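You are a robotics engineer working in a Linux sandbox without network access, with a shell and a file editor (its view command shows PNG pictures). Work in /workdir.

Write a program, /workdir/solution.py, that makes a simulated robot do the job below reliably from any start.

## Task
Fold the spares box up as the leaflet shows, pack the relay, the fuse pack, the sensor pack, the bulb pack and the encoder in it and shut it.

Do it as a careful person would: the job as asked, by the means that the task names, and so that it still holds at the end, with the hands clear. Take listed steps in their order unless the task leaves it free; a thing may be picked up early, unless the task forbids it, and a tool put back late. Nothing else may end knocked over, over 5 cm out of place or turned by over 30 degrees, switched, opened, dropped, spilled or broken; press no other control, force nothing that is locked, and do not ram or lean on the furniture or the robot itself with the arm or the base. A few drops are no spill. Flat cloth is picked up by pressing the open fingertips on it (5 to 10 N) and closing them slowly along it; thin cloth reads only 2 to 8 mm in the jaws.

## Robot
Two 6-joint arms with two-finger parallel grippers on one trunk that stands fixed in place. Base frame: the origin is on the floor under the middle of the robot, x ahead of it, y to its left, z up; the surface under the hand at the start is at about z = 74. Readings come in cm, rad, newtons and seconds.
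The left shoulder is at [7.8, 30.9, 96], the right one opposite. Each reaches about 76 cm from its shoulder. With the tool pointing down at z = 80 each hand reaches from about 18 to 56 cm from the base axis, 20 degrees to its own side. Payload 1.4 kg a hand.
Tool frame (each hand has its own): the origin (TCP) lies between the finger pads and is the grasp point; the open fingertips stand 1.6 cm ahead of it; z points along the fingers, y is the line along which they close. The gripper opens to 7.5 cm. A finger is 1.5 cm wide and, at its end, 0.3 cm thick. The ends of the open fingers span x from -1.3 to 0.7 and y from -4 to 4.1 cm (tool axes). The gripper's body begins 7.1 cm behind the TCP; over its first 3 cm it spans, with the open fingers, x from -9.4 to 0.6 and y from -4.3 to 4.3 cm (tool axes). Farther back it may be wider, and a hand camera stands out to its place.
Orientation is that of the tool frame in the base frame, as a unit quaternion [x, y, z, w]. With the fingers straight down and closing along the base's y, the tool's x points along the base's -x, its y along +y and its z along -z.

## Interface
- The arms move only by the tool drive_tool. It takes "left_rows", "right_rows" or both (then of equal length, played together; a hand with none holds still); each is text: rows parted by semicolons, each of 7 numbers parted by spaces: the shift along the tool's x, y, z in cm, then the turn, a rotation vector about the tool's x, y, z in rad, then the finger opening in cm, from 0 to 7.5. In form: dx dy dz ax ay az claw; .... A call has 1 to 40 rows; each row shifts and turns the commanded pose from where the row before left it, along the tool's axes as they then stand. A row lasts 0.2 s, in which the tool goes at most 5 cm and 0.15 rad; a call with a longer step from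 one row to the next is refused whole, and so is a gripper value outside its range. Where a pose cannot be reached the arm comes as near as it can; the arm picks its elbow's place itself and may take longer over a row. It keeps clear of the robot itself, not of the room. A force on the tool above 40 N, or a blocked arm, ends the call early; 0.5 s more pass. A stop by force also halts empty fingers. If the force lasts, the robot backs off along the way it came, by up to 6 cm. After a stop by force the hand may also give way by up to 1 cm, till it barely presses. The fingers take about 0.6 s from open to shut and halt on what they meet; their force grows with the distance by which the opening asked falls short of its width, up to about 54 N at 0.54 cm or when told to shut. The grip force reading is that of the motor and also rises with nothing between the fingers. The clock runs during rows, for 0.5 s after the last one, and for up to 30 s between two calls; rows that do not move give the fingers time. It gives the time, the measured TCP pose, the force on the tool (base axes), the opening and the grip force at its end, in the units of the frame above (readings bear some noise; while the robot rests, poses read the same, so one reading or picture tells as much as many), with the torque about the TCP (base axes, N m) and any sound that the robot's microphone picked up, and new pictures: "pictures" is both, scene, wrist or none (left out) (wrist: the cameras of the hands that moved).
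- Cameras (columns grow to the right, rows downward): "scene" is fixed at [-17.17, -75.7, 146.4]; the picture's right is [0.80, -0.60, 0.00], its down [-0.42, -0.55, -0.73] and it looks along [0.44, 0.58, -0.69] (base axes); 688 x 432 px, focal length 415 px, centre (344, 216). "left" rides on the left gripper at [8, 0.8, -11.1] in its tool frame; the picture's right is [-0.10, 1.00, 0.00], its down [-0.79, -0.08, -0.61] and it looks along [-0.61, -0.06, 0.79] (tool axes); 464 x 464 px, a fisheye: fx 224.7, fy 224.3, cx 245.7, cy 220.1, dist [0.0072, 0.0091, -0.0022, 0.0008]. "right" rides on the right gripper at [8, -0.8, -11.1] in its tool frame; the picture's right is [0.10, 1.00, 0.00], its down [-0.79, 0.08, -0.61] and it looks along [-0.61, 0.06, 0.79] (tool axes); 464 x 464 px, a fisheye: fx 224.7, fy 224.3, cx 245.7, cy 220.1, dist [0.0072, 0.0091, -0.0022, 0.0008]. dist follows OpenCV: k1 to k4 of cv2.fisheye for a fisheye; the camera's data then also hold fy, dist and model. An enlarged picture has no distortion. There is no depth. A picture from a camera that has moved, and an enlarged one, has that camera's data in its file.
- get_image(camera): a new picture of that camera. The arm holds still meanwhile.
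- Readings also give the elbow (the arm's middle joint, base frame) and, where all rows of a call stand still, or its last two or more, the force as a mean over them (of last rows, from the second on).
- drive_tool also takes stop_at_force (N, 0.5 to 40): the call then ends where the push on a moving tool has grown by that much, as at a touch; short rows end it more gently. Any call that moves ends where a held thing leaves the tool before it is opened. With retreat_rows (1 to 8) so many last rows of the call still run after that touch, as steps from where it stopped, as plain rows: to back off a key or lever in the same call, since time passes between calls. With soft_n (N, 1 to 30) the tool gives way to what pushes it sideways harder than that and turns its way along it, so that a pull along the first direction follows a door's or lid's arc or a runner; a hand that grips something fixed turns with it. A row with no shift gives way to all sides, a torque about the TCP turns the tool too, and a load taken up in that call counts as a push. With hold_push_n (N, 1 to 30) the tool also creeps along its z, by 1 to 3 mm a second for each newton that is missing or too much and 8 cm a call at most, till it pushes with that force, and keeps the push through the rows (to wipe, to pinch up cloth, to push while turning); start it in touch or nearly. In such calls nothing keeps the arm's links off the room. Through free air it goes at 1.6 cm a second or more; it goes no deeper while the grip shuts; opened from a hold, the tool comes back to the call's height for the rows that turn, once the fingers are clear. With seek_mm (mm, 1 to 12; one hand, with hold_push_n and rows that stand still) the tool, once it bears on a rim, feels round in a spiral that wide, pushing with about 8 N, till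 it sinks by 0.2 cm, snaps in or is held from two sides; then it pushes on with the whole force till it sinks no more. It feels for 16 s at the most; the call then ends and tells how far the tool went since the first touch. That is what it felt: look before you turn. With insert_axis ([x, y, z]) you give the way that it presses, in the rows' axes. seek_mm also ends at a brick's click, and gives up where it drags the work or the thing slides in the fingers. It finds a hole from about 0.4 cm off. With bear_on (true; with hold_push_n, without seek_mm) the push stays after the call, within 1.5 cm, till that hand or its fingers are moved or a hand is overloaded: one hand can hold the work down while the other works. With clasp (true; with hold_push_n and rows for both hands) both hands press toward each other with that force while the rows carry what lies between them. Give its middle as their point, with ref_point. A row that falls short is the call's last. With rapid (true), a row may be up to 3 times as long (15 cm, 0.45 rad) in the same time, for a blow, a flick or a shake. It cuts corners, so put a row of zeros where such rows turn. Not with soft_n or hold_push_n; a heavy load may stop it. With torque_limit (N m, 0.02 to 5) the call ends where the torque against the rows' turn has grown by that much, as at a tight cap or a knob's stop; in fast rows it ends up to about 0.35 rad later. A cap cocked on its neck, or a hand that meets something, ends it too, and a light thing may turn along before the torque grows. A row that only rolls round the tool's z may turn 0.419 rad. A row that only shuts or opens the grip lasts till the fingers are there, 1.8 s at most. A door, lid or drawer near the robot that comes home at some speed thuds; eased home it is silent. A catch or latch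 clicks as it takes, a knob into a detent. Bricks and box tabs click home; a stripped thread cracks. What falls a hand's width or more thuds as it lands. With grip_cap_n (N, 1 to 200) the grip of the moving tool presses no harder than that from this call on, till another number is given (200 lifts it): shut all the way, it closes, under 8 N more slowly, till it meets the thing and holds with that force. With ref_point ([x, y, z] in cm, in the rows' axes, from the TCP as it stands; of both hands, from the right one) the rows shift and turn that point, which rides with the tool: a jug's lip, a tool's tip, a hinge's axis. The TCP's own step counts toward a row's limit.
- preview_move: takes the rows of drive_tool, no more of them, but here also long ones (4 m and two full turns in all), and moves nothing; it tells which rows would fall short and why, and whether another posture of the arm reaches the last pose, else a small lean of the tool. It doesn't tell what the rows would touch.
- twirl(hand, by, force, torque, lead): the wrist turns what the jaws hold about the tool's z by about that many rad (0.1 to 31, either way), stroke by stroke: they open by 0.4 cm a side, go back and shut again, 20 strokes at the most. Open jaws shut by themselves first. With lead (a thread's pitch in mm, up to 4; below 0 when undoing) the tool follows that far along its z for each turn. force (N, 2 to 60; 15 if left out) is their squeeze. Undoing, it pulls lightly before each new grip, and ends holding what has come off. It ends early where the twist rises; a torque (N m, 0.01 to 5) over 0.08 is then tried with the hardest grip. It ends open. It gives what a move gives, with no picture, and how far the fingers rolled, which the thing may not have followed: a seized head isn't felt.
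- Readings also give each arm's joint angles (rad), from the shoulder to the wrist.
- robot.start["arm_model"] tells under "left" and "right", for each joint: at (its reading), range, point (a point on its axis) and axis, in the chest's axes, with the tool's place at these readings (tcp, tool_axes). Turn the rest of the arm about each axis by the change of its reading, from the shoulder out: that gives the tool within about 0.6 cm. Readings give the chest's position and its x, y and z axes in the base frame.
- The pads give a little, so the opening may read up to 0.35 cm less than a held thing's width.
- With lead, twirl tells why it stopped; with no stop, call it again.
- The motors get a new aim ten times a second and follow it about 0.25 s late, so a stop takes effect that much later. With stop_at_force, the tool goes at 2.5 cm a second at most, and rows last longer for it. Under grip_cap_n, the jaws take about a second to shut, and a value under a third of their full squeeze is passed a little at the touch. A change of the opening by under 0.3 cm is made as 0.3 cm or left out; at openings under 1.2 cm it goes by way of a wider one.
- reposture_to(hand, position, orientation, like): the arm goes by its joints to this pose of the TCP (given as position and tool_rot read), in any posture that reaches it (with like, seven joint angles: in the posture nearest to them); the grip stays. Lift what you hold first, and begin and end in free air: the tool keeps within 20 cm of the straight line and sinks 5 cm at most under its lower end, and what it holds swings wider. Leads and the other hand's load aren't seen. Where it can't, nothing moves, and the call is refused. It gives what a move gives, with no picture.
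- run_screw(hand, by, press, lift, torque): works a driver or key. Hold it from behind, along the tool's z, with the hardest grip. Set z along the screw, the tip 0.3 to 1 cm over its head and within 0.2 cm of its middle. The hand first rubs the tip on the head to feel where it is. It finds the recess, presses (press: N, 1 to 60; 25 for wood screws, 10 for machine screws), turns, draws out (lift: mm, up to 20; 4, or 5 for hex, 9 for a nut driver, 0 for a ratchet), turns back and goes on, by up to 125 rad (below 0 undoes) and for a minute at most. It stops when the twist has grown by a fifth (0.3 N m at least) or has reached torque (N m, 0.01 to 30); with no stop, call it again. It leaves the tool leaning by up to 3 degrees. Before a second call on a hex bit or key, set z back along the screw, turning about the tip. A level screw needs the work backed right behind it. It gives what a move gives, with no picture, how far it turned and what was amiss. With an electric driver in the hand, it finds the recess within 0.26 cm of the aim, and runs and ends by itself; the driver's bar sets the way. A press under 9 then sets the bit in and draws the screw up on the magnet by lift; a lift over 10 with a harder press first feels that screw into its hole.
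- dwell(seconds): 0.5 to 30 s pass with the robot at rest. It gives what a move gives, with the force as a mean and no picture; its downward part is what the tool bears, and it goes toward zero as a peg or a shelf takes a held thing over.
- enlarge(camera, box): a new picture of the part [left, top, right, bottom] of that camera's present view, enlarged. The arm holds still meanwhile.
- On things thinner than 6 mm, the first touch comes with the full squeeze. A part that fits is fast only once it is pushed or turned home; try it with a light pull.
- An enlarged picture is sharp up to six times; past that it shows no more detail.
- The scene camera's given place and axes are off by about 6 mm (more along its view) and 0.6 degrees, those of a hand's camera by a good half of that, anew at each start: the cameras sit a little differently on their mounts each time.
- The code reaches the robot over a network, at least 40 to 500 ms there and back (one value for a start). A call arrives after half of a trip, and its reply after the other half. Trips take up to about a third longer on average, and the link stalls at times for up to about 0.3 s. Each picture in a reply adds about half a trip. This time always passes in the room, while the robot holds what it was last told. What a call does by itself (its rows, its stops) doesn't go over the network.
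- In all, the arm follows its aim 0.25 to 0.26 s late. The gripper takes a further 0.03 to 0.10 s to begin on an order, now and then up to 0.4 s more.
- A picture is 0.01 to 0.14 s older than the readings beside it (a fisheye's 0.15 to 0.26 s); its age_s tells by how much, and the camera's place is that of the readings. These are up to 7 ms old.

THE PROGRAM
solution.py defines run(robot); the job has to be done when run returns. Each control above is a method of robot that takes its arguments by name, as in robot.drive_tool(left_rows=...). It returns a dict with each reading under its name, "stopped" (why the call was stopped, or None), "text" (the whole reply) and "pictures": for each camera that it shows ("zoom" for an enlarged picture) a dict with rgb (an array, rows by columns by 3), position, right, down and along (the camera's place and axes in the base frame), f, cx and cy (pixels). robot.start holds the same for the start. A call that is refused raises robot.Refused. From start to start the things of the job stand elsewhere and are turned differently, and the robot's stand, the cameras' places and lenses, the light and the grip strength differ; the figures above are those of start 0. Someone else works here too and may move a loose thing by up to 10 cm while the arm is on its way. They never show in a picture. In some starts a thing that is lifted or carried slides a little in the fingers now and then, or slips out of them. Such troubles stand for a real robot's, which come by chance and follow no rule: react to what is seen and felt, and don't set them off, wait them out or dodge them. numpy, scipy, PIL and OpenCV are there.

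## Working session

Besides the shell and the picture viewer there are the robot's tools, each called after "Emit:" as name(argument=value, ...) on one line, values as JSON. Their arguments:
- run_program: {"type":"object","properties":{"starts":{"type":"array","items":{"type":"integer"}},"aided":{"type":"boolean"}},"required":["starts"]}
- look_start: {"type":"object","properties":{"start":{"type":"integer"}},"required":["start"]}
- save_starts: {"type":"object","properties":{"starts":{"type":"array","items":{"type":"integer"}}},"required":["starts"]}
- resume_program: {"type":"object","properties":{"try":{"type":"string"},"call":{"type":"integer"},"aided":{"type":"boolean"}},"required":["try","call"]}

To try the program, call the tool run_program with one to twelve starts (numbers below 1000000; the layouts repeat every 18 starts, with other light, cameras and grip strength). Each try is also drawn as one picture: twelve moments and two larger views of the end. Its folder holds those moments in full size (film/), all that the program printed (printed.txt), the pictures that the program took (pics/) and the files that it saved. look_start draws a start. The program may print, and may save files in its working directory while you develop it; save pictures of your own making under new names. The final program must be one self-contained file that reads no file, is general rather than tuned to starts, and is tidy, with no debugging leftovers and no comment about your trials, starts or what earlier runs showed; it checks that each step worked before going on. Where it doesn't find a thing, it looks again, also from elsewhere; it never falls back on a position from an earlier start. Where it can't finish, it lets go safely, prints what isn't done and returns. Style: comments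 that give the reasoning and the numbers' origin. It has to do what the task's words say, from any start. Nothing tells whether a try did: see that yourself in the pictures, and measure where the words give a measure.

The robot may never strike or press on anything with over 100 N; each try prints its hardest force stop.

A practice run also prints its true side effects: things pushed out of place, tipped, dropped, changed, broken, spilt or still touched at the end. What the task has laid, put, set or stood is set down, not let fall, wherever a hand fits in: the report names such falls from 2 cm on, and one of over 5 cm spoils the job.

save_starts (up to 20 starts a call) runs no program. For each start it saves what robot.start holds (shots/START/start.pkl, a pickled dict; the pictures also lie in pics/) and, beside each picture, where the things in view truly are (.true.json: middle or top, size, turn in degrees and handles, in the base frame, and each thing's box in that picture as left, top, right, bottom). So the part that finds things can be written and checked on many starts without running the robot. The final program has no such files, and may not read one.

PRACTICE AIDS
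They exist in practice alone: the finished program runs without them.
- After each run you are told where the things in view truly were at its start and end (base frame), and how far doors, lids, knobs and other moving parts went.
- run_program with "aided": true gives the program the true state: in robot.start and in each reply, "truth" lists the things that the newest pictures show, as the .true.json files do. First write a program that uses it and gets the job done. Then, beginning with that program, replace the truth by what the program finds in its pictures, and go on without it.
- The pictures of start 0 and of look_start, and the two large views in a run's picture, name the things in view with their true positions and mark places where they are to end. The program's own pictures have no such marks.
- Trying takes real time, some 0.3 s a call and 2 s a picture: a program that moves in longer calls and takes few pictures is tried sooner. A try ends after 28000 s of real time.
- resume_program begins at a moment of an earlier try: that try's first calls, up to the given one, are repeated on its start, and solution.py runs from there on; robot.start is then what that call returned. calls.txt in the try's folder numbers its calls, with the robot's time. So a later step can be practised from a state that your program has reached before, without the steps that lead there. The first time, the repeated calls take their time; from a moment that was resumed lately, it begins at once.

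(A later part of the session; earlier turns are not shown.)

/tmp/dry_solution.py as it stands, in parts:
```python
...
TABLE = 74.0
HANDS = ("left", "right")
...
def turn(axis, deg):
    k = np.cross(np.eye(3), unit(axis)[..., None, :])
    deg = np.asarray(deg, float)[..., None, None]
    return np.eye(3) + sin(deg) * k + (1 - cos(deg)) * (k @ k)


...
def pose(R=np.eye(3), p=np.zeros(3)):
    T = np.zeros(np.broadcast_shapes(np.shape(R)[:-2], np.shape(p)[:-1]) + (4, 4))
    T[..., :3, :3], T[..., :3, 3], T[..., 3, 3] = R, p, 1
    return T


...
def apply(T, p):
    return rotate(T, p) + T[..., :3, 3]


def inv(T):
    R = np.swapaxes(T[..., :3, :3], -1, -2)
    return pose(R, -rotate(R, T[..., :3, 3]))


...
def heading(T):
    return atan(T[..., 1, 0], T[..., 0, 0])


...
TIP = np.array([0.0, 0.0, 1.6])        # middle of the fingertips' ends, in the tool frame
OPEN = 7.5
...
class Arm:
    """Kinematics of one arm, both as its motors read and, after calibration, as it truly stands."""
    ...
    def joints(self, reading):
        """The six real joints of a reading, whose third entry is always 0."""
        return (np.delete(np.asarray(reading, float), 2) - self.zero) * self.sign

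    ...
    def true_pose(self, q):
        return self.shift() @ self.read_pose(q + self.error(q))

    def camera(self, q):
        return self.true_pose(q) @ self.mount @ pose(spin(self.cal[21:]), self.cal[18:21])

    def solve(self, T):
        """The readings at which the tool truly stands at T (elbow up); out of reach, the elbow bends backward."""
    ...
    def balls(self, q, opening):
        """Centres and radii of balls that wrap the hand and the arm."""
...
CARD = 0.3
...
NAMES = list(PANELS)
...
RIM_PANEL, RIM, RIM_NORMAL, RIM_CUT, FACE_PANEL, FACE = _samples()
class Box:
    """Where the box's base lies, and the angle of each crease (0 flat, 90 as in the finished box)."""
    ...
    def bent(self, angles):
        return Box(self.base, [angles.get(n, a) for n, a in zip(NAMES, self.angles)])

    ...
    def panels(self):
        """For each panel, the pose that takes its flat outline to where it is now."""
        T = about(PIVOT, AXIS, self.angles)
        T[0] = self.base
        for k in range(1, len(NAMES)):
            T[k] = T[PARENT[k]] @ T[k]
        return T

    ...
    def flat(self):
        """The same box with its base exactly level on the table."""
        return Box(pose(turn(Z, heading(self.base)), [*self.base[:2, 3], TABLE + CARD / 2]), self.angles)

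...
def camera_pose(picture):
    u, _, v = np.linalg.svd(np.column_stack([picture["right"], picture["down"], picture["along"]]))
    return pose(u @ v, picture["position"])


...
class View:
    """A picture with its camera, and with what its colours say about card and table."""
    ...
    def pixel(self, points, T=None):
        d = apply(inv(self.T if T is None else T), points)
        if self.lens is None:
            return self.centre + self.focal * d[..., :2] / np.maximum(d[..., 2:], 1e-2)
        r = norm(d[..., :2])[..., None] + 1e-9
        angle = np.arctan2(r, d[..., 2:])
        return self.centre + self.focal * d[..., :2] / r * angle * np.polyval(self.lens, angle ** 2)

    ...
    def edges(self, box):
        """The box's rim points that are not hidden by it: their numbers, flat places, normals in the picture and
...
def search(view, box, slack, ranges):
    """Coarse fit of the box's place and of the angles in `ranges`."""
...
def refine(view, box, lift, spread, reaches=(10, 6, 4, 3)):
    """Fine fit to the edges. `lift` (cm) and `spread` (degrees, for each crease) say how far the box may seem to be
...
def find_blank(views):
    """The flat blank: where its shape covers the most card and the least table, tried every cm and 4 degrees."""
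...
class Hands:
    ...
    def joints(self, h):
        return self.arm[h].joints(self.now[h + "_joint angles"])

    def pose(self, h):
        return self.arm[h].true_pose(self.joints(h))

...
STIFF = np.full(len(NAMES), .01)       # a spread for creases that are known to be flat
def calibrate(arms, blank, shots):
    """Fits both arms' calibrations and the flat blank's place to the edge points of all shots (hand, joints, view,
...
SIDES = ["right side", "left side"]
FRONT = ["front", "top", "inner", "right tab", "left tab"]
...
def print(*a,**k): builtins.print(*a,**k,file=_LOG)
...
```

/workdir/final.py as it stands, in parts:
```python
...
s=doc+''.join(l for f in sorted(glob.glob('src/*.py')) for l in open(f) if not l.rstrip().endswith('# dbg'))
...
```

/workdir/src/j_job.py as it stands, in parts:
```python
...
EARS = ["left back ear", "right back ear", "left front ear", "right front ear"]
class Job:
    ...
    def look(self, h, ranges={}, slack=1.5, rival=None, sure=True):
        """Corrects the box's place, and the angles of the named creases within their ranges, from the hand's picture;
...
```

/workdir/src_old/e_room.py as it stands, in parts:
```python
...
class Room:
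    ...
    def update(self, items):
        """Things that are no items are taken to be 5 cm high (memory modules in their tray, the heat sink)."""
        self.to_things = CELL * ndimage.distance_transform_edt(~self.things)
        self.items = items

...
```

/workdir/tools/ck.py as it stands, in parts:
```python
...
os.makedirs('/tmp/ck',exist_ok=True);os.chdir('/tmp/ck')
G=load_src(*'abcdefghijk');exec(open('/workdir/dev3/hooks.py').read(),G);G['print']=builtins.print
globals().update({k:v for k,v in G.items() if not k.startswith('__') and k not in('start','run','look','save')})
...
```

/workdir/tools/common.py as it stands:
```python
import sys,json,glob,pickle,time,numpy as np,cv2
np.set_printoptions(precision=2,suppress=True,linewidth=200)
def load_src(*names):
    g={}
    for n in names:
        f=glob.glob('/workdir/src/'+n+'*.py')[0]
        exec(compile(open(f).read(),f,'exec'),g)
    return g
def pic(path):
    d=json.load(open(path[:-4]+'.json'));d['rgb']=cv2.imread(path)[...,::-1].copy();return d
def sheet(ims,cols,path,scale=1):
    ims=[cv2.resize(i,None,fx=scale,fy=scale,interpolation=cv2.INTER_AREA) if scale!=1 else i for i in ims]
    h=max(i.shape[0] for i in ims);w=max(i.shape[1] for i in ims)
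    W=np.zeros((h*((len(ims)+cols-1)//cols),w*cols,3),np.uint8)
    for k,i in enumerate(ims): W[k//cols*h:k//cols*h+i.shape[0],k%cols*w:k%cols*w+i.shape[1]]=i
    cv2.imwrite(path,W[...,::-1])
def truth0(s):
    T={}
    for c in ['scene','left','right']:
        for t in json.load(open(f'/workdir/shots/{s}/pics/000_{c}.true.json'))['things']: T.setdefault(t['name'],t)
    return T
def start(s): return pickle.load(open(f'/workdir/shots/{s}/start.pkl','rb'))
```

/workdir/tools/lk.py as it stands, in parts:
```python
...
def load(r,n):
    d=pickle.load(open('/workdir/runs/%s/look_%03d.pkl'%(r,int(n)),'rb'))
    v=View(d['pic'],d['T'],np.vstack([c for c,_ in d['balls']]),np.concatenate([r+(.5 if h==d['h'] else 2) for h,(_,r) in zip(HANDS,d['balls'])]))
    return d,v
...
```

```bash
cd /workdir; grep -a -A130 "===== shutting" runs/053_start7/log.txt | grep -a -v taken | sed -E 's/front=[^ ]+ top=[^ ]+ inner=[^ ]+//; s/(top|inner|front|Rfe|Lfe)=[^ ]+ ?//g' | cut -c1-235 | sed -n 10,95p
```

```text
    goal 51 at 51 lag -0.4 off [ 0.09 -0.21 -0.34] fw -1.0 op 7.5 g0
  look[666 1735s] r ok d [ 0.19 -0.25  0.19] 0.3 at [ 37.1 -17.3] -179 true (36.8, -18.0, 74.1, 179.0, 0)  back=90/90? lid=54/53 flap=88/86 Rside=90/89? Rbe=90/91? Rwing=89/90 Lside=91/89 Lbe=90/90? Lwing=91/89 cpu0.8
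    goal 60 at 60 lag -0.5 off [ 0.17 -0.29 -0.41] fw -0.6 op 7.5 g0
    goal 69 at 69 lag -0.4 off [ 0.19 -0.22 -0.39] fw -1.1 op 7.5 g0
  look[669 1740s] r ok d [ 0.3  -0.3  -0.03] 1.0 at [ 36.8 -17. ] -178 true (36.7, -17.6, 74.1, -179.0, 0)  back=90/90? lid=71/70 flap=88/86 Rside=90/89? Rbe=90/91? Rwing=89/90 Lside=91/89 Lbe=90/90? Lwing=91/89 cpu1.0
  look[672 1745s] r ok d [ 1.07  0.02 -0.04] 0.0 at [ 35.7 -17.1] -178 true (36.7, -17.6, 74.1, -179.0, 0)  back=90/90? lid=66/69 flap=88/86 Rside=90/89? Rbe=90/91? Rwing=89/90 Lside=91/89 Lbe=90/90? Lwing=91/89 cpu1.1
     tilted: in [-17.2   -0.12   7.93] out [-9.82 -0.15  9.09] tilt 9.1 op 7.47 g0 F [5 2 0]
  T[675 1749s]  (36.6, -17.6, 74.1, -179.0, 0) flap=86 lid=69 Lwing=89 Rwing=90 Lside=89
     pushed 4.4: in [-15.19  -0.36   7.72] out [-9.88 -0.38  8.68] tilt 10.3 op 5.40 g1 F [-3  0  0]
  T[677 1751s]  (36.6, -17.6, 74.1, -179.0, 0) flap=100 lid=72 Lwing=89 Rwing=90 Lside=89
     lowered: in [-15.02  -0.57   5.53] out [-10.75  -0.54   6.48] tilt 12.3 op 4.37 g4 F [ 0 -2  4]
  T[679 1754s]  (36.6, -17.6, 74.1, -179.0, 0) flap=108 lid=85 Lwing=89 Rwing=90 Lside=89
     pressed 2: in [-17.28  -1.17   6.81] out [-10.03  -1.27   5.76] tilt -7.9 op 7.33 g0 F [ 2  1 -2]
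  T[682 1759s]  (36.5, -16.8, 74.1, -178.0, 0) flap=91 lid=89 Rwing=89 Lwing=89 Rside=89
     pressed 2: in [-17.48  -1.13   6.5 ] out [-10.24  -1.2    5.38] tilt -8.6 op 7.33 g0 F [-1  0  4]
  T[684 1762s]  (36.5, -16.8, 74.1, -178.0, 0) flap=90 lid=90 Rwing=89 Lwing=89 Rside=89
     pressed 7: in [-17.77  -1.33   6.08] out [-10.54  -1.35   4.86] tilt -9.5 op 7.33 g0 F [-1 -1  4]
  T[686 1764s]  (36.4, -16.8, 74.1, -178.0, 0) flap=88 lid=92 Rwing=89 Rside=90 Lwing=89
     pressed 12: in [-17.69  -1.47   5.93] out [-10.45  -1.5    4.73] tilt -9.3 op 7.33 g0 F [ 1 -2 10]
  T[688 1766s]  (36.4, -16.8, 74.1, -178.0, 0) flap=88 lid=92 Rwing=89 Rside=90 Lwing=89
  look[692 1785s] r ok d [-0.95 -0.87  0.11] 2.1 at [ 36.7 -16.2] -176 true (36.4, -16.7, 74.1, -178.0, 0)  back=86/87 lid=87/85 flap=88/91 Rside=91/90 Rbe=90/89 Rwing=89/89 Lside=91/89? Lbe=90/90? Lwing=90/89? cpu2.7
   FAILED the lid does not stay shut
  look[694 1790s] r ok d [-0.11  0.19  0.01] -0.2 at [ 36.8 -16.4] -176 true (36.4, -16.7, 74.1, -178.0, 0)  back=85/87? lid=87/85 flap=88/91 Rside=92/90 Rbe=90/89 Rwing=89/89 Lside=91/89? Lbe=90/90? Lwing=90/89 cpu2.8
('Shut', 2.5, -42, 'right', -1, 0) None cost 1.8
  look[696 1797s] r ok d [-0.1  -0.26 -0.05] 0.1 at [ 36.9 -16.1] -176 true (36.4, -16.7, 74.1, -178.0, 0)  back=85/87? lid=87/85 flap=88/91 Rside=93/90 Rbe=90/89 Rwing=88/89 Lside=91/89? Lbe=90/90? Lwing=90/89 cpu0.4
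    goal 69 at 69 lag -0.7 off [ 0.24 -0.12 -0.67] fw -0.8 op 7.3 g0
  look[700 1803s] r ok d [0.08 0.12 0.02] 0.1 at [ 36.8 -16.2] -176 true (36.4, -16.7, 74.1, -178.0, 0)  back=88/87? lid=71/85 flap=88/91 Rside=93/90 Rbe=90/89? Rwing=88/89 Lside=91/90? Lbe=90/90? Lwing=90/89 cpu1.0
  look[703 1808s] r ok d [ 0.1   0.06 -0.05] 0.3 at [ 36.7 -16.3] -176 true (36.4, -16.7, 74.1, -178.0, 0)  back=88/87? lid=58/85 flap=88/91 Rside=93/90 Rbe=90/89? Rwing=88/89 Lside=91/90 Lbe=90/90? Lwing=90/89 cpu0.9
   FAILED the lid does not go down
  look[708 1819s] r ok d [-0.03 -0.17 -0.03] -0.1 at [ 36.7 -16.1] -176 true (36.4, -16.7, 74.1, -178.0, 0)  back=87/87 lid=87/85 flap=88/91 Rside=93/90 Rbe=90/89 Rwing=88/89 Lside=91/90? Lbe=90/90? Lwing=90/89? cpu3.1
('Shut', 0, -34, 'right', -1, 15) None cost 2.7
  look[710 1826s] r ok d [-0.07  0.1   0.06] -0.2 at [ 36.8 -16.2] -176 true (36.4, -16.7, 74.1, -178.0, 0)  back=85/87? lid=86/85 flap=88/91 Rside=92/90 Rbe=90/89? Rwing=88/89 Lside=91/90 Lbe=90/90? Lwing=90/89 cpu0.5
    goal 69 at 69 lag -0.4 off [ 0.45 -0.1  -0.42] fw -0.5 op 7.3 g0
  look[715 1834s] r BAD d [0. 0. 0.] -0.0 at [ 36.8 -16.2] -176 true (36.4, -16.7, 74.1, -178.0, 0)  back=90/87? lid=69/85 flap=88/91 Rside=92/90 Rbe=90/89? Rwing=88/89 Lside=91/90? Lbe=90/90? Lwing=90/89 cpu1.2
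  look[717 1838s] r ok d [0.01 0.03 0.02] 0.1 at [ 36.8 -16.2] -176 true (36.4, -16.7, 74.1, -178.0, 0)  back=88/87? lid=53/85 flap=88/91 Rside=93/90 Rbe=90/89? Rwing=88/89 Lside=91/90? Lbe=90/90? Lwing=90/89 cpu1.2
   FAILED the lid does not go down
  look[722 1848s] r ok d [ 0.13 -0.05 -0.05] -0.2 at [ 36.6 -16.2] -176 true (36.4, -16.7, 74.1, -178.0, 0)  back=86/87 lid=88/85 flap=88/91 Rside=92/90 Rbe=90/89 Rwing=88/89 Lside=91/90? Lbe=90/90? Lwing=90/89? cpu2.5
('Shut', 0, -42, 'right', -1, 0) None cost 3.9
  look[724 1854s] r ok d [ 0.01 -0.08  0.03] -0.2 at [ 36.6 -16.1] -177 true (36.4, -16.7, 74.1, -178.0, 0)  back=84/87? lid=86/85 flap=88/91 Rside=94/90 Rbe=90/89? Rwing=88/89 Lside=91/90 Lbe=90/90? Lwing=90/89 cpu0.4
    goal 69 at 69 lag -0.5 off [ 0.47 -0.07 -0.55] fw -0.7 op 7.3 g0
  look[728 1861s] r ok d [0.22 0.   0.04] 0.0 at [ 36.4 -16.1] -177 true (36.4, -16.7, 74.1, -178.0, 0)  back=87/87? lid=84/85 flap=88/91 Rside=94/90 Rbe=90/89? Rwing=88/89 Lside=90/90 Lbe=90/90? Lwing=90/89 cpu1.1
  look[731 1866s] r ok d [ 0.04 -0.03 -0.01] 0.2 at [ 36.4 -16.1] -176 true (36.4, -16.7, 74.1, -178.0, 0)  back=85/87? lid=85/85 flap=88/91 Rside=95/90 Rbe=90/89? Rwing=88/89 Lside=90/90 Lbe=90/90? Lwing=90/89 cpu1.0
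     tilted: in [-17.07   0.05   7.5 ] out [-9.83 -0.02  8.66] tilt 9.1 op 7.33 g0 F [-2 -2  0]
  T[733 1869s]  (36.4, -16.7, 74.1, -178.0, 0) flap=91 lid=85 Rwing=89 Lwing=89 Rside=90 Lside=90
     pushed 4.4: in [-15.17   0.08   7.28] out [-9.69  0.02  8.35] tilt 11.0 op 5.59 g0 F [-3 -2  1]
  T[735 1871s]  (36.4, -16.7, 74.1, -178.0, 0) flap=91 lid=85 Rwing=89 Lwing=89 Rside=90 Lside=90
     lowered: in [-14.82   0.1    4.69] out [-10.64   0.08   5.67] tilt 13.1 op 4.29 g0 F [-5 -3  1]
  T[737 1874s]  (36.4, -16.7, 74.1, -178.0, 0) flap=86 lid=93 Rwing=89 Rside=90 Lwing=89 Lside=90
     pressed 2: in [-17.79  -0.06   6.31] out [-10.35  -0.13   5.26] tilt -8.0 op 7.51 g0 F [ 5  2 -1]
  T[740 1879s]  (36.3, -15.0, 74.1, -177.0, 0) flap=88 lid=92 Rwing=89 Rside=90 Lwing=89 Lside=90
     pressed 2: in [-17.82   0.1    6.09] out [-10.39   0.03   4.96] tilt -8.7 op 7.51 g0 F [1 2 2]
  T[742 1881s]  (36.3, -15.0, 74.1, -177.0, 0) flap=87 lid=92 Rwing=89 Rside=90 Lwing=89 Lside=90
     pressed 7: in [-18.19   0.07   5.79] out [-10.79   0.02   4.56] tilt -9.5 op 7.51 g0 F [ 0 -1  6]
  T[744 1883s]  (36.3, -15.0, 74.1, -177.0, 0) flap=87 lid=93 Rwing=89 Rside=90 Lwing=89 Lside=90
     pressed 12: in [-18.25   0.06   5.73] out [-10.84   0.02   4.48] tilt -9.5 op 7.51 g0 F [-2 -2  8]
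  T[746 1886s]  (36.3, -15.0, 74.1, -177.0, 0) flap=88 lid=92 Rwing=89 Lwing=89 Rside=90 Lside=90
  look[750 1903s] r ok d [-0.21 -1.66 -0.05] 0.9 at [ 36.5 -14.4] -175 true (36.3, -15.0, 74.1, -177.0, 0)  back=85/87 lid=93/92 flap=88/88 Rside=93/90 Rbe=90/89 Rwing=88/89 Lside=91/90? Lbe=90/90? Lwing=90/89? cpu3.9
CK 750 s8 1903s
   cpu 31
ALL DONE
END 1910s
```

```bash
cd /workdir; cat src/g_survey.py; cat tools/dry.py; cat src/e_room.py | sed -n 1,70p | grep -n -A12 "to_platform"
```

```text
# ---------------------------------------------------------------------------------------------------- the survey
STIFF = np.full(len(NAMES), .01)       # a spread for creases that are known to be flat


def calibrate(arms, blank, shots):
    """Fits both arms' calibrations and the flat blank's place to the edge points of all shots (hand, joints, view,
    points). Returns the blank, and the pixels by which each shot's points are off."""
    def misses(x):
        arms["left"].cal, arms["right"].cal = x[:48].reshape(2, 24) * Arm.SPREAD
        base = blank.moved(*x[48:]).base
        pixels = [((view.pixel(apply(base, flat), arms[h].camera(q)) - seen) * n).sum(1) for h, q, view, (_, flat, n, seen) in shots]
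        # As in refine(), a point counts as good to 2 pixels. The blank may shift by some 2 cm against the scene's picture.
        return np.r_[np.concatenate(pixels) / 2, x[:48], x[48:] / [2, 2, 4]]

    x = least_squares(misses, np.r_[arms["left"].cal / Arm.SPREAD, arms["right"].cal / Arm.SPREAD, 0, 0, 0], max_nfev=6).x
    parts = np.split(2 * misses(x), np.cumsum([len(points[0]) for *_, points in shots]))
    for h, q, view, _ in shots:
        view.T = arms[h].camera(q)
    return blank.moved(*x[48:]), [np.sqrt(np.mean(part ** 2)) for part in parts[:-1]]


def overview(hands):
    """The scene's picture, and the blank as it shows it. If the blank is hidden, the hands move up and aside first."""
    for _ in range(2):
        views = [hands.picture(camera) for camera in ("scene", *HANDS)]
        blank, score = find_blank(views)
        if score > 300:                    # a quarter of the blank's 1200 square cm
            return views[0], refine(views[0], search(views[0], blank, 3, {}), 1, STIFF)[0].flat()
        for h in HANDS:
            hands.resync(h)
            hands.play(h, PARKED[h])
    raise Failed("the blank is not in sight")


def tour(hands, h, scene, shots):
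    """Adds to the shots the blank as this hand sees it from eight postures that are as unlike each other as can be.
    The left hand looks at the blank's front half, which is nearer to it."""
    hands.park(OTHER[h])
    chart = RIM[::10] if h == "right" else RIM[::10] * (1, .6, 1)
    places, shown = hands.viewpoints(h, apply(hands.box.base, chart) + (h == "left") * 10 * Y, 24, 45, 8000)
    share = (shown > 0).mean(1)
    places = places[share >= min(.8, np.sort(share)[-30:].min(initial=1))]
    chosen = list(places[:1])
    for _ in range(min(7, len(places) - 1)):
        chosen.append(places[norm((places[:, None] - chosen) * [2, 2, 2, 1.5, 1.5, 1]).min(1).argmax()])
    for q in sorted(chosen, key=lambda q: q[5]):
        try:
            hands.travel(h, q)
        except Failed:                     # the other postures will do
            continue
        view = hands.picture(h)
        _, points, bad = refine(view, search(view, hands.box, 4, {}), 3, STIFF, (20, 12, 8, 5, 3))
        if points and len(points[0]) > 60 + bad:
            shots.append((h, hands.joints(h), view, points))
            hands.box, errors = calibrate(hands.arm, hands.box, shots)
            # True shots agree to under a pixel. One in which an edge was taken for its neighbour stands out once
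            # there are enough others.
            while max(errors) > 1.5 and sum(shot[0] == h for shot in shots) > 3:
                del shots[np.argmax(errors)]
                hands.box, errors = calibrate(hands.arm, hands.box, shots)
            hands.room = Room([scene] + [shot[2] for shot in shots], hands.box)


def survey(hands):
    """Finds the blank, and uses it as a chart on which each arm learns where its hand truly is: the motors' readings
    are off by up to 6 degrees. The same pictures give the map of the table. Returns those pictures."""
    for _ in range(3):
        for arm in hands.arm.values():
            arm.cal = np.zeros(24)
        scene, blank = overview(hands)
        hands.box, hands.room, shots = blank, Room([scene], blank), []
        for h in ("right", "left"):
            tour(hands, h, scene, shots)
        # The chart is good only if nobody has moved it meanwhile.
        fits = [refine(view, search(view, blank, 10, {}), .05, STIFF) for view in (scene, hands.picture("scene"))]
        moved = (all(points and len(points[0]) > 60 + bad for _, points, bad in fits) and
                 norm(apply(fits[0][0].base, RIM) - apply(fits[1][0].base, RIM)).mean() > 1.5)
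        if not moved and min(sum(shot[0] == h for shot in shots) for h in HANDS) >= 4:
            return [scene] + [shot[2] for shot in shots]
        hands.park("left")
    raise Failed("the hands' cameras can't make out the blank")
"""dry run with a fake robot: python3 dry.py RUN... (old survey runs) or new checkpoints"""
from common import *
import os,sys,io,builtins,traceback
import i2
from multiprocessing import Pool
src=''.join(open(f).read() for f in sorted(glob.glob('/workdir/src/*.py')))+open('/workdir/dev3/hooks.py').read()
open('/tmp/dry_solution.py','w').write(src)
def one(run,keep=False,last=99,first=1):
    os.chdir('/workdir/tools')
    s=int(run.split('start')[1])%18;new=glob.glob(f'/workdir/runs/{run}/ck_*_s1.pkl')
    if not new: V,blank,s,arms=i2.views(run)
    os.makedirs(f'/tmp/dry/{run}',exist_ok=True);os.chdir(f'/tmp/dry/{run}')
    g={};exec(compile(src,'/tmp/dry_solution.py','exec'),g);G=type('G',(),g);pr=g['print']
    class Refused(Exception): pass
    class Fake:
        def __init__(f): f.start=start(s);f.Refused=Refused;f.t=0;f.cpu=time.process_time();f.maxcpu=0
        def tick(f,dt):
            c=time.process_time()-f.cpu;f.maxcpu=max(f.maxcpu,c);f.t+=dt+.3+min(c,30);f.cpu=time.process_time()
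            if c>8: pr('      CPU %.0f'%c)
            return dict(time_s=f.t,stopped=None,text='')
        def drive_tool(f,left_rows=None,right_rows=None,**k):
            r=np.array([[float(v) for v in row.split()] for row in (left_rows or right_rows).split(';')])
            assert len(r)<=40 and np.isfinite(r).all() and G.norm(r[:,:3]).max()<=5 and G.norm(r[:,3:6]).max()<=.15 and 0<=r[:,6].min() and r[:,6].max()<=7.5,(r,)
            return f.tick(.2*len(r)+.5)
        def reposture_to(f,**k): return f.tick(1.5)
        def dwell(f,seconds): return f.tick(seconds)
    fake=Fake();spy=G.Spy(fake)
    if new:
        job=G.revive(pickle.load(open(new[0],'rb')),spy);H=job.hands
        if not hasattr(H.room,'to_doubt'):
            import ck
            V=ck.survey_views(run)[1];os.chdir(f'/tmp/dry/{run}')
            for v in V: v.__class__=G.View
            H.room=G.Room(V,H.box,H.loose)
    else:
        job=G.Job(spy);H=job.hands
        for h in G.HANDS: H.arm[h].cal=arms[h].cal
        H.box=G.Box(blank.base)
        V=[(lambda v:(v.__setattr__('__class__',G.View),v)[1])(v) for v in V]
        H.room=G.Room(V,H.box)
        for name in G.SIZES:
            item=G.Item(name,G.pose(p=G.apply(H.box.base,-20*G.Y)))
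            if not job.sight(V,item,anywhere=True): pr('NOT FOUND',name);continue
            H.loose.append(item)
        H.room=G.Room(V,H.box,H.loose)
    T=truth0(s)
    for i in H.loose: pr(i.name,i.T[:2,3],T.get(i.name,{}).get('centre'))
    pr('box',H.box.base[:2,3],G.heading(H.box.base))
    def setq(h,q): H.now[h+'_joint angles']=np.insert(q*H.arm[h].sign+H.arm[h].zero,2,0)
    state=dict(width=.3,angles={})
    for h in G.HANDS: H.bias[h]*=0
    play=H.play
    def fplay(h,postures,claws=None,lead=0,**k):
        k.pop('pictures',0)
        q=np.reshape(postures,(-1,6))
        if H.arm[h].room(q).min()<-3: pr('      ROOM %.0f'%H.arm[h].room(q).min(),traceback.extract_stack(limit=4)[0].name,traceback.extract_stack(limit=4)[1].name)
        play(h,postures,claws,lead,**k)
        if not np.array_equal(q[-1],aim0[h]) or True:
            if postures is not prev[h]: setq(h,np.clip(q[-1],H.arm[h].low,H.arm[h].high))
        prev[h]=H.aim[h]
        H.now[h+'_opening']=max(H.claw[h],state['width'])
    aim0=dict(H.aim);prev=dict(H.aim);H.play=fplay
    H.picture=lambda h:(fake.tick(1),None)[1]
    def look(h,ranges={},slack=1.5,rival=None,sure=True):
        fake.tick(2);H.box=H.box.bent(state['angles']);state['angles']={};return True
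    job.look=look;job.notice=lambda v:None;job.sight=lambda *a,**k:True
    def after(name,f):
        old=getattr(job,name)
        def new(*a,**k):
            r=old(*a,**k);f(*a,**k);return r
        setattr(job,name,new)
    after('lift',lambda way,force:state['angles'].update({'top':12,'inner':12} if way.name=='top' else {way.name:36}))
    after('hook',lambda way,force,last:state['angles'].update({way.name:(88 if way.angle>70 else 84) if last>149 else 81}))
    after('rock',lambda way,**k:state['angles'].update(dict.fromkeys(G.FRONT[:3]+G.SIDES+G.EARS[2:],90)))
    after('seat',lambda:setattr(H,'clicks',2))
    carry=job.carry
    def fcarry(item,way,*a,**k):
        state['width']=way.width
        try: carry(item,way,*a,**k)
        finally: state['width']=.3
    job.carry=fcarry
    def tuck(way):
        for l,o in((way.NEAR+1,6.6),(way.LANDS+3,4)): H.follow(way.hand,H.box.base@way.tuck(l,o),o)
        H.follow(way.hand,H.box.base@[G.raised(way.path[-1],up) for up in (0,2,8)],7.5)
    job.tuck=tuck;job.tell=lambda *a:None
    g['save']=lambda job,tag:pr('CK',tag,'%.0fs'%fake.t) or ims.append(G.room_picture(H,None)[:180,20:260])
    ims=[G.room_picture(H,None)[:180,20:260]]
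    if keep and last==1: return G,job
    try: G.proceed(job,first,last);H.retire();out='ok'
    except Exception as e: pr(traceback.format_exc()[-1500:]);out=repr(e)
    if keep: return G,job
    g['_LOG'].close();log=open('log.txt').read();sheet([i[...,::-1] for i in ims],5,'rooms.png',1.5)
    return '%s %s t=%.0f maxcpu %.0f draws %d carries %d rakes %d fails %d room %d'%(run,out[:150],fake.t,fake.maxcpu,log.count('\ndraw'),log.count('\ncarry'),log.count('\nrake'),log.count('Trying again'),log.count('ROOM'))
if __name__=='__main__':
    runs=sys.argv[1:] or i2.RUNS
    for r in Pool(2).imap(one,runs): print(r,flush=True)
```

```bash
cd /workdir/tools; cat > cal59.py <<'E'
"""recalibrate an unaided run from its pictures"""
import sys,os
from common import *
G=load_src(*'abcdefghijk');globals().update({k:v for k,v in G.items() if not k.startswith('__') and k not in('start','run','print')})
def files(run): return {int(os.path.basename(f).split('_')[0]):f for f in glob.glob(f'/workdir/runs/059_start{run}/pics/*.png') if not os.path.basename(f).startswith('000')}
def view_of(arms,f):
    h=f.split('_')[-1][:-4];p=pic(f);a=arms[h];cal=a.cal;a.cal=0*cal;q=a.solve(camera_pose(p)@inv(a.mount));a.cal=cal
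    c,r=a.balls(q,OPEN);return h,q,View(p,a.camera(q),c,r+.5)
def calib(run):
    st=start(int(run)%18);arms={h:Arm(st,h) for h in HANDS};F=files(run);cache=f'/tmp/cal_{run}.pkl'
    if os.path.exists(cache):
        l,r,base=pickle.load(open(cache,'rb'));arms['left'].cal=l;arms['right'].cal=r;return arms,Box(base),F
    b=[arms[h].balls(arms[h].joints(st[h+'_joint angles']),OPEN) for h in HANDS];p=pic(F[1])
    scene=View(p,camera_pose(p),np.vstack([x[0] for x in b]),np.concatenate([x[1] for x in b])+2)
    blank,_=find_blank([scene]);box=refine(scene,search(scene,blank,3,{}),1,STIFF)[0].flat();shots=[]
    for k in sorted(F):
        if k<4: continue
        if 'scene' in F[k]: break
        h,q,view=view_of(arms,F[k])
        _,points,bad=refine(view,search(view,box,4,{}),3,STIFF,(20,12,8,5,3))
        if points and len(points[0])>60+bad:
            shots.append((h,q,view,points));box,err=calibrate(arms,box,shots)
            while max(err)>1.5 and sum(s[0]==h for s in shots)>3:
                del shots[np.argmax(err)];box,err=calibrate(arms,box,shots)
    print('shots',len(shots),np.round(err,2));pickle.dump((arms['left'].cal,arms['right'].cal,box.base),open(cache,'wb'))
    return arms,box,F
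class H0: pass
def looker(arms,box):
    job=object.__new__(Job);job.hands=H0();job.hands.box=box
    def go(f,*a,**k):
        h,q,v=view_of(arms,f);job.hands.picture=lambda h:v
        return job.look(h,*a,**k),v
    return job,go
def say(b): return '%s %.0f '%(b.base[:3,3].round(1),heading(b.base))+' '.join('%s=%.0f'%(n.replace('right ','R').replace('left ','L'),b[n]) for n in NAMES if abs(b[n])>1)
def overlay(v,b):
    im=np.clip(v.rgb,0,255).astype(np.uint8).copy();idx,flat,*_=v.edges(b)
    for p in v.pixel(apply(b.panels()[RIM_PANEL[idx]],flat)): cv2.circle(im,tuple(np.round(p).astype(int)),1,(255,255,0),-1)
    return im
def locate(v,box):
    c=[Box(pose(turn(Z,yaw),[x,y,TABLE+CARD/2]),box.angles) for x in range(30,52,3) for y in range(-25,12,3) for yaw in range(150,211,10)]
    return max(c,key=v.agreement)
if __name__=='__main__':
    for r in sys.argv[1:]: calib(r)
E
export OMP_NUM_THREADS=1 OPENBLAS_NUM_THREADS=1; nproc; (python3 cal59.py 105 & python3 cal59.py 104 & python3 cal59.py 103 & wait); cat > /tmp/e105.py <<'E'
import sys;sys.path.insert(0,'/workdir/tools')
from cal59 import *
arms,box,F=calib('105');A={**dict.fromkeys(FRONT[:3]+SIDES+EARS,88),'right wing':88,'left wing':88,'flap':77};ims=[]
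box=locate(view_of(arms,F[662])[2],box.bent(A));job,go=looker(arms,box)
for n,R in ((662,{}),(662,{e:(60,100) for e in EARS[:2]}),(664,{e:(60,100) for e in EARS[:2]}),(666,{e:(60,100) for e in EARS[:2]}),(691,{'back':(0,45),'lid':(0,45)}),(691,{e:(60,100) for e in EARS[:2]}),(709,{e:(60,100) for e in EARS[:2]}),(909,{'back':(0,45),'lid':(0,45)})):
    ok,v=go(F[n],R,3,sure=False);print(n,bool(ok),say(job.box));ims.append(overlay(v,job.box))
sheet(ims,4,'/tmp/p.png')
E
python3 /tmp/e105.py
```

```text
1
shots 12 [0.53 0.53 0.39 0.35 0.48 0.43 0.47 0.45 0.42 0.41 0.49 0.33]
shots 15 [0.45 0.6  0.55 0.43 0.38 0.35 0.31 0.55 0.35 0.5  0.53 0.59 0.6  0.47 0.49]
shots 16 [0.41 0.45 0.38 0.26 0.45 0.28 0.43 0.41 0.54 0.36 0.56 0.39 0.43 0.45 0.36 0.43]
662 True [ 37.3 -15.1  74.1] 180 front=88 top=88 inner=88 flap=75 Rside=89 Rfront ear=88 Rback ear=88 Rwing=88 Lside=89 Lfront ear=88 Lback ear=88 Lwing=88
662 True [ 37.3 -15.1  74.1] 180 front=88 top=88 inner=88 flap=74 Rside=89 Rfront ear=88 Rback ear=88 Rwing=87 Lside=90 Lfront ear=88 Lback ear=87 Lwing=88
664 True [ 37.6 -15.2  74.1] 179 front=88 top=88 inner=88 flap=74 Rside=89 Rfront ear=88 Rback ear=88 Rwing=87 Lside=90 Lfront ear=88 Lback ear=88 Lwing=88
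666 True [ 37.5 -15.4  74.1] 179 front=88 top=88 inner=88 flap=74 Rside=88 Rfront ear=88 Rback ear=88 Rwing=87 Lside=90 Lfront ear=88 Lback ear=88 Lwing=88
691 True [ 36.7 -15.1  74.1] 180 front=88 top=88 inner=88 back=18 flap=74 Rside=89 Rfront ear=88 Rback ear=87 Rwing=87 Lside=90 Lfront ear=88 Lback ear=88 Lwing=88
691 True [ 36.7 -15.1  74.2] 180 front=89 top=88 inner=88 back=18 flap=74 Rside=89 Rfront ear=88 Rback ear=86 Rwing=86 Lside=90 Lfront ear=88 Lback ear=88 Lwing=88
709 True [ 36.7 -15.3  74.2] 180 front=89 top=88 inner=88 back=18 flap=74 Rside=90 Rfront ear=87 Rback ear=88 Rwing=87 Lside=90 Lfront ear=88 Lback ear=88 Lwing=89
909 True [ 38.3 -15.5  74.1] 176 front=89 top=88 inner=88 back=15 flap=74 Rside=90 Rfront ear=87 Rback ear=88 Rwing=88 Lside=91 Lfront ear=87 Lback ear=88 Lwing=89
```

View /tmp/p.png

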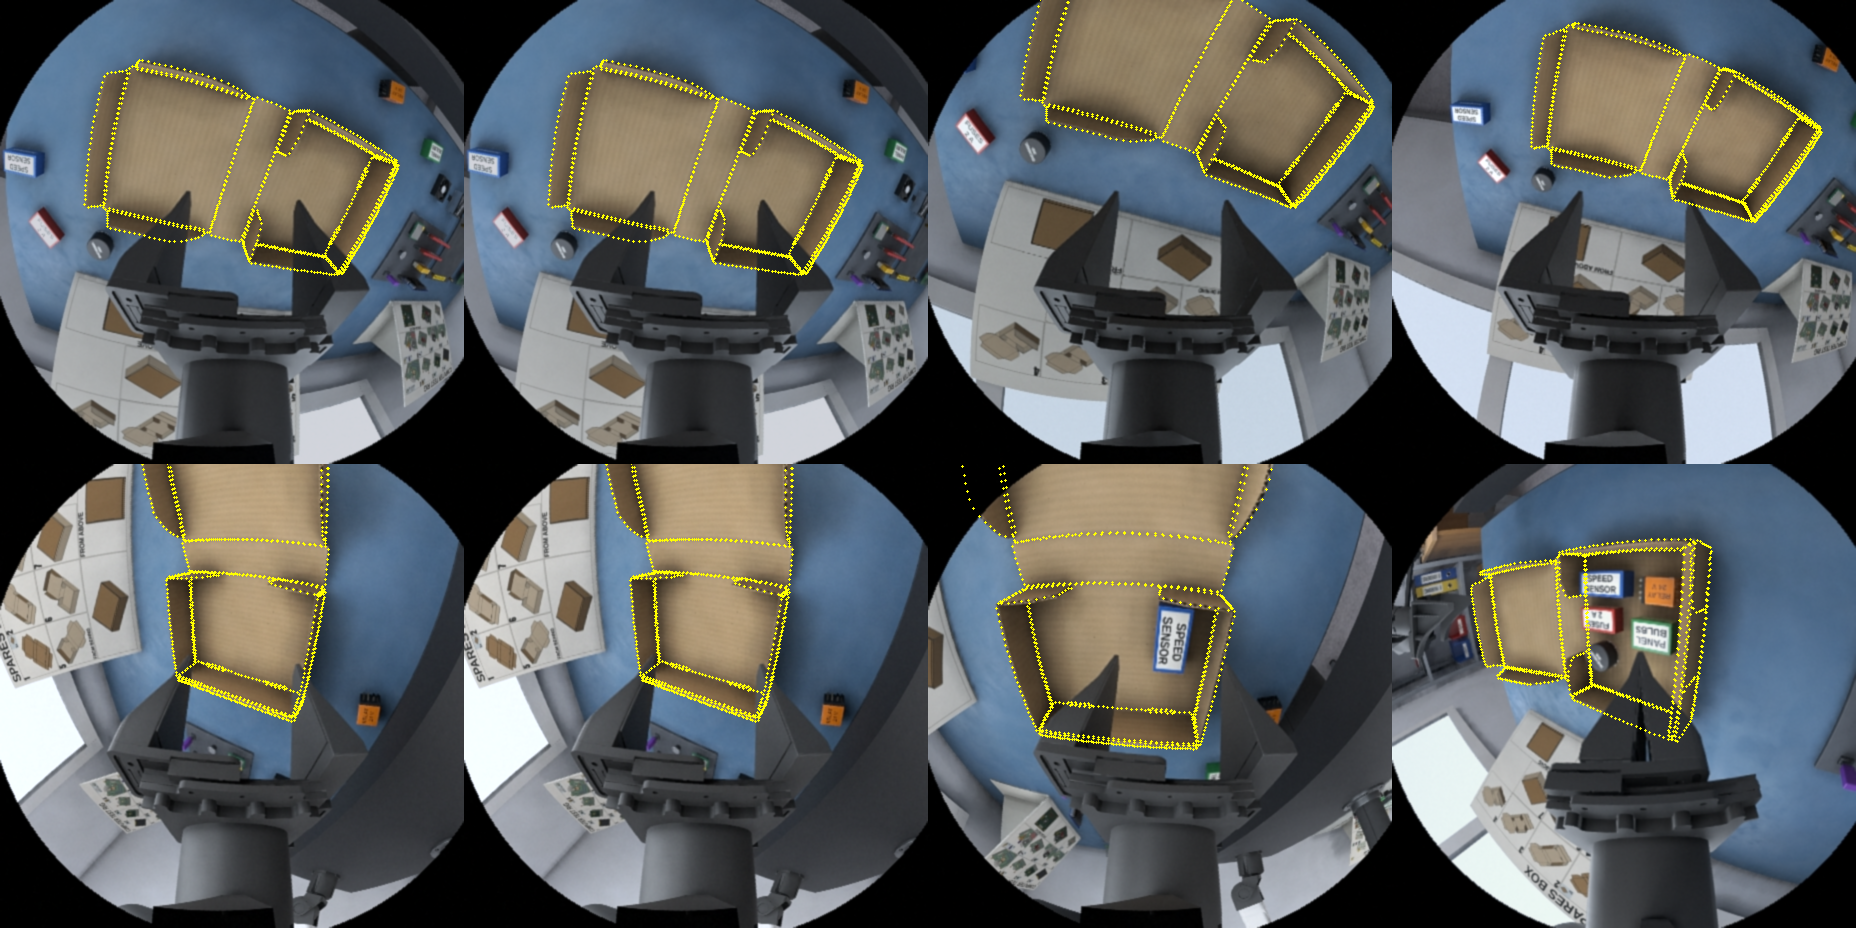

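```bash
cd /workdir/tools; export OMP_NUM_THREADS=1 OPENBLAS_NUM_THREADS=1; cat > /tmp/e105.py <<'E'
import sys;sys.path.insert(0,'/workdir/tools')
from cal59 import *
A={**dict.fromkeys(FRONT[:3]+SIDES+EARS,88),'right wing':88,'left wing':88,'flap':74,'back':16};ims=[]
def tips(arms,f,b):
    h,q,v=view_of(arms,f);T=inv(b.base)@arms[h].true_pose(q);return apply(T,TIP+3.75*Y).round(1),apply(T,TIP-3.75*Y).round(1)
arms,box,F=calib('105');box=Box(pose(turn(Z,176),[38.3,-15.5,74.15])).bent(A);job,go=looker(arms,box);W={'back':(0,92),'lid':(0,92)}
for n,R in ((909,{}),(914,{}),(932,W),(947,W),(980,W),(998,W),(1028,W)):
    ok,v=go(F[n],R,3,sure=False);print(n,bool(ok),say(job.box),tips(arms,F[n],job.box));ims.append(overlay(v,job.box))
arms,box,F=calib('104');box=locate(view_of(arms,F[898])[2],box.bent(A));job,go=looker(arms,box)
for n,R,P in ((898,{'back':(0,45),'flap':(40,95)},{}),(903,{'flap':(40,95)},{}),(915,{'lid':(35,65),'flap':(40,95)},{'back':90,'lid':51}),(918,{'lid':(40,90)},{'lid':69}),(922,{'lid':(40,90),'flap':(40,95)},{}),(947,W,{}),(1109,W,{}),(1125,W,{}),(1133,W,{})):
    job.hands.box=job.box.bent(P)
    ok,v=go(F[n],R,3,sure=False);print(n,bool(ok),say(job.box),tips(arms,F[n],job.box));ims.append(overlay(v,job.box))
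sheet(ims,4,'/tmp/p.png')
E
python3 /tmp/e105.py | sed -E 's/(front|top|inner|.front ear)=[0-9]+ //g'
```

```text
909 True [ 38.3 -15.5  74.1] 176 back=16 flap=74 Rside=89 Rback ear=88 Rwing=88 Lside=89 Lback ear=88 Lwing=89 (array([  1.9, -10.5,   8.7]), array([ 1. , -4.1, 12.6]))
914 True [ 38.2 -15.2  74.1] 176 back=15 flap=74 Rside=90 Rback ear=88 Rwing=87 Lside=89 Lback ear=88 Lwing=89 (array([ 4.8, 26.7, 13.4]), array([ 4.9, 32.3,  8.4]))
932 True [37.9 -7.1 74.1] 162 back=32 lid=52 flap=74 Rside=88 Rback ear=88 Rwing=84 Lside=90 Lback ear=88 Lwing=89 (array([ 3.3,  7. , 16.9]), array([ 5.7, 13.9, 18.5]))
947 True [37.9 -7.  74.1] 163 back=18 lid=36 flap=74 Rside=88 Rback ear=88 Rwing=85 Lside=91 Lback ear=89 Lwing=89 (array([ 3.9, -5.3, 16.5]), array([ 3.5,  0.6, 21.1]))
980 True [37.3 -7.2 74.1] 162 back=17 lid=35 flap=73 Rside=88 Rback ear=88 Rwing=85 Lside=93 Lback ear=89 Lwing=90 (array([  2.7, -11.3,   9.7]), array([ 0.4, -5.4, 13.7]))
998 False [37.3 -7.2 74.1] 162 back=17 lid=35 flap=73 Rside=88 Rback ear=88 Rwing=85 Lside=93 Lback ear=89 Lwing=90 (array([-3. , -7.2, 14.3]), array([-3.1, -0.1, 12. ]))
1028 True [38.3  1.8 74.1] 170 back=5 lid=51 flap=74 Rside=87 Rback ear=88 Rwing=84 Lside=93 Lback ear=90 Lwing=90 (array([ 5.1,  4.1, 19.9]), array([ 8.6, 10.6, 21.5]))
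898 True [ 39.3 -10.   74. ] 166 back=18 flap=78 Rside=90 Rback ear=88 Rwing=88 Lside=91 Lback ear=88 Lwing=89 (array([ -0.5, -10.4,   9. ]), array([-3.4, -4.6, 12.9]))
903 True [39.4 -9.9 74. ] 166 back=18 flap=76 Rside=90 Rback ear=88 Rwing=88 Lside=92 Lback ear=88 Lwing=89 (array([ 2.5, 26.4, 15.4]), array([ 2.7, 32.1, 10.5]))
915 True [39.5 -9.9 74.2] 166 back=90 lid=54 flap=66 Rside=90 Rback ear=88 Rwing=88 Lside=92 Lback ear=88 Lwing=89 (array([ 0.2, -7.3, 14.1]), array([ 0.2, -0.2, 11.5]))
918 True [39.5 -9.8 74.2] 166 back=90 lid=73 flap=66 Rside=90 Rback ear=88 Rwing=88 Lside=92 Lback ear=88 Lwing=89 (array([ 0.2, -9.4,  9.6]), array([ 0.2, -1.9,  8.5]))
922 True [ 39.5 -10.   74.2] 165 back=89 lid=71 flap=64 Rside=90 Rback ear=88 Rwing=88 Lside=92 Lback ear=88 Lwing=89 (array([ 0.1, -9.1,  6.5]), array([ 0.1, -2.1,  9. ]))
947 True [37.5 -5.  74.2] 161 back=27 lid=80 flap=64 Rside=93 Rback ear=88 Rwing=89 Lside=92 Lback ear=88 Lwing=89 (array([ 5.2, -7. , 17. ]), array([ 4.6, -1.2, 21.7]))
1109 True [40.6  1.6 74.1] -168 back=46 lid=62 flap=64 Rside=92 Rback ear=88 Rwing=89 Lside=93 Lback ear=88 Lwing=88 (array([-2.1, -9.9,  9.4]), array([-3.3, -3.7, 13.4]))
1125 True [41.   2.4 73.9] -167 back=61 lid=66 flap=68 Rside=90 Rback ear=88 Rwing=89 Lside=93 Lback ear=88 Lwing=88 (array([-0. , -3.5, 16.1]), array([ 0.4,  3.7, 14.1]))
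1133 True [41.7  4.2 73.9] -172 back=67 lid=65 flap=71 Rside=89 Rback ear=88 Rwing=89 Lside=93 Lback ear=88 Lwing=88 (array([ 0.6, -3.9, 14.1]), array([ 0.2,  3.5, 12.6]))
```

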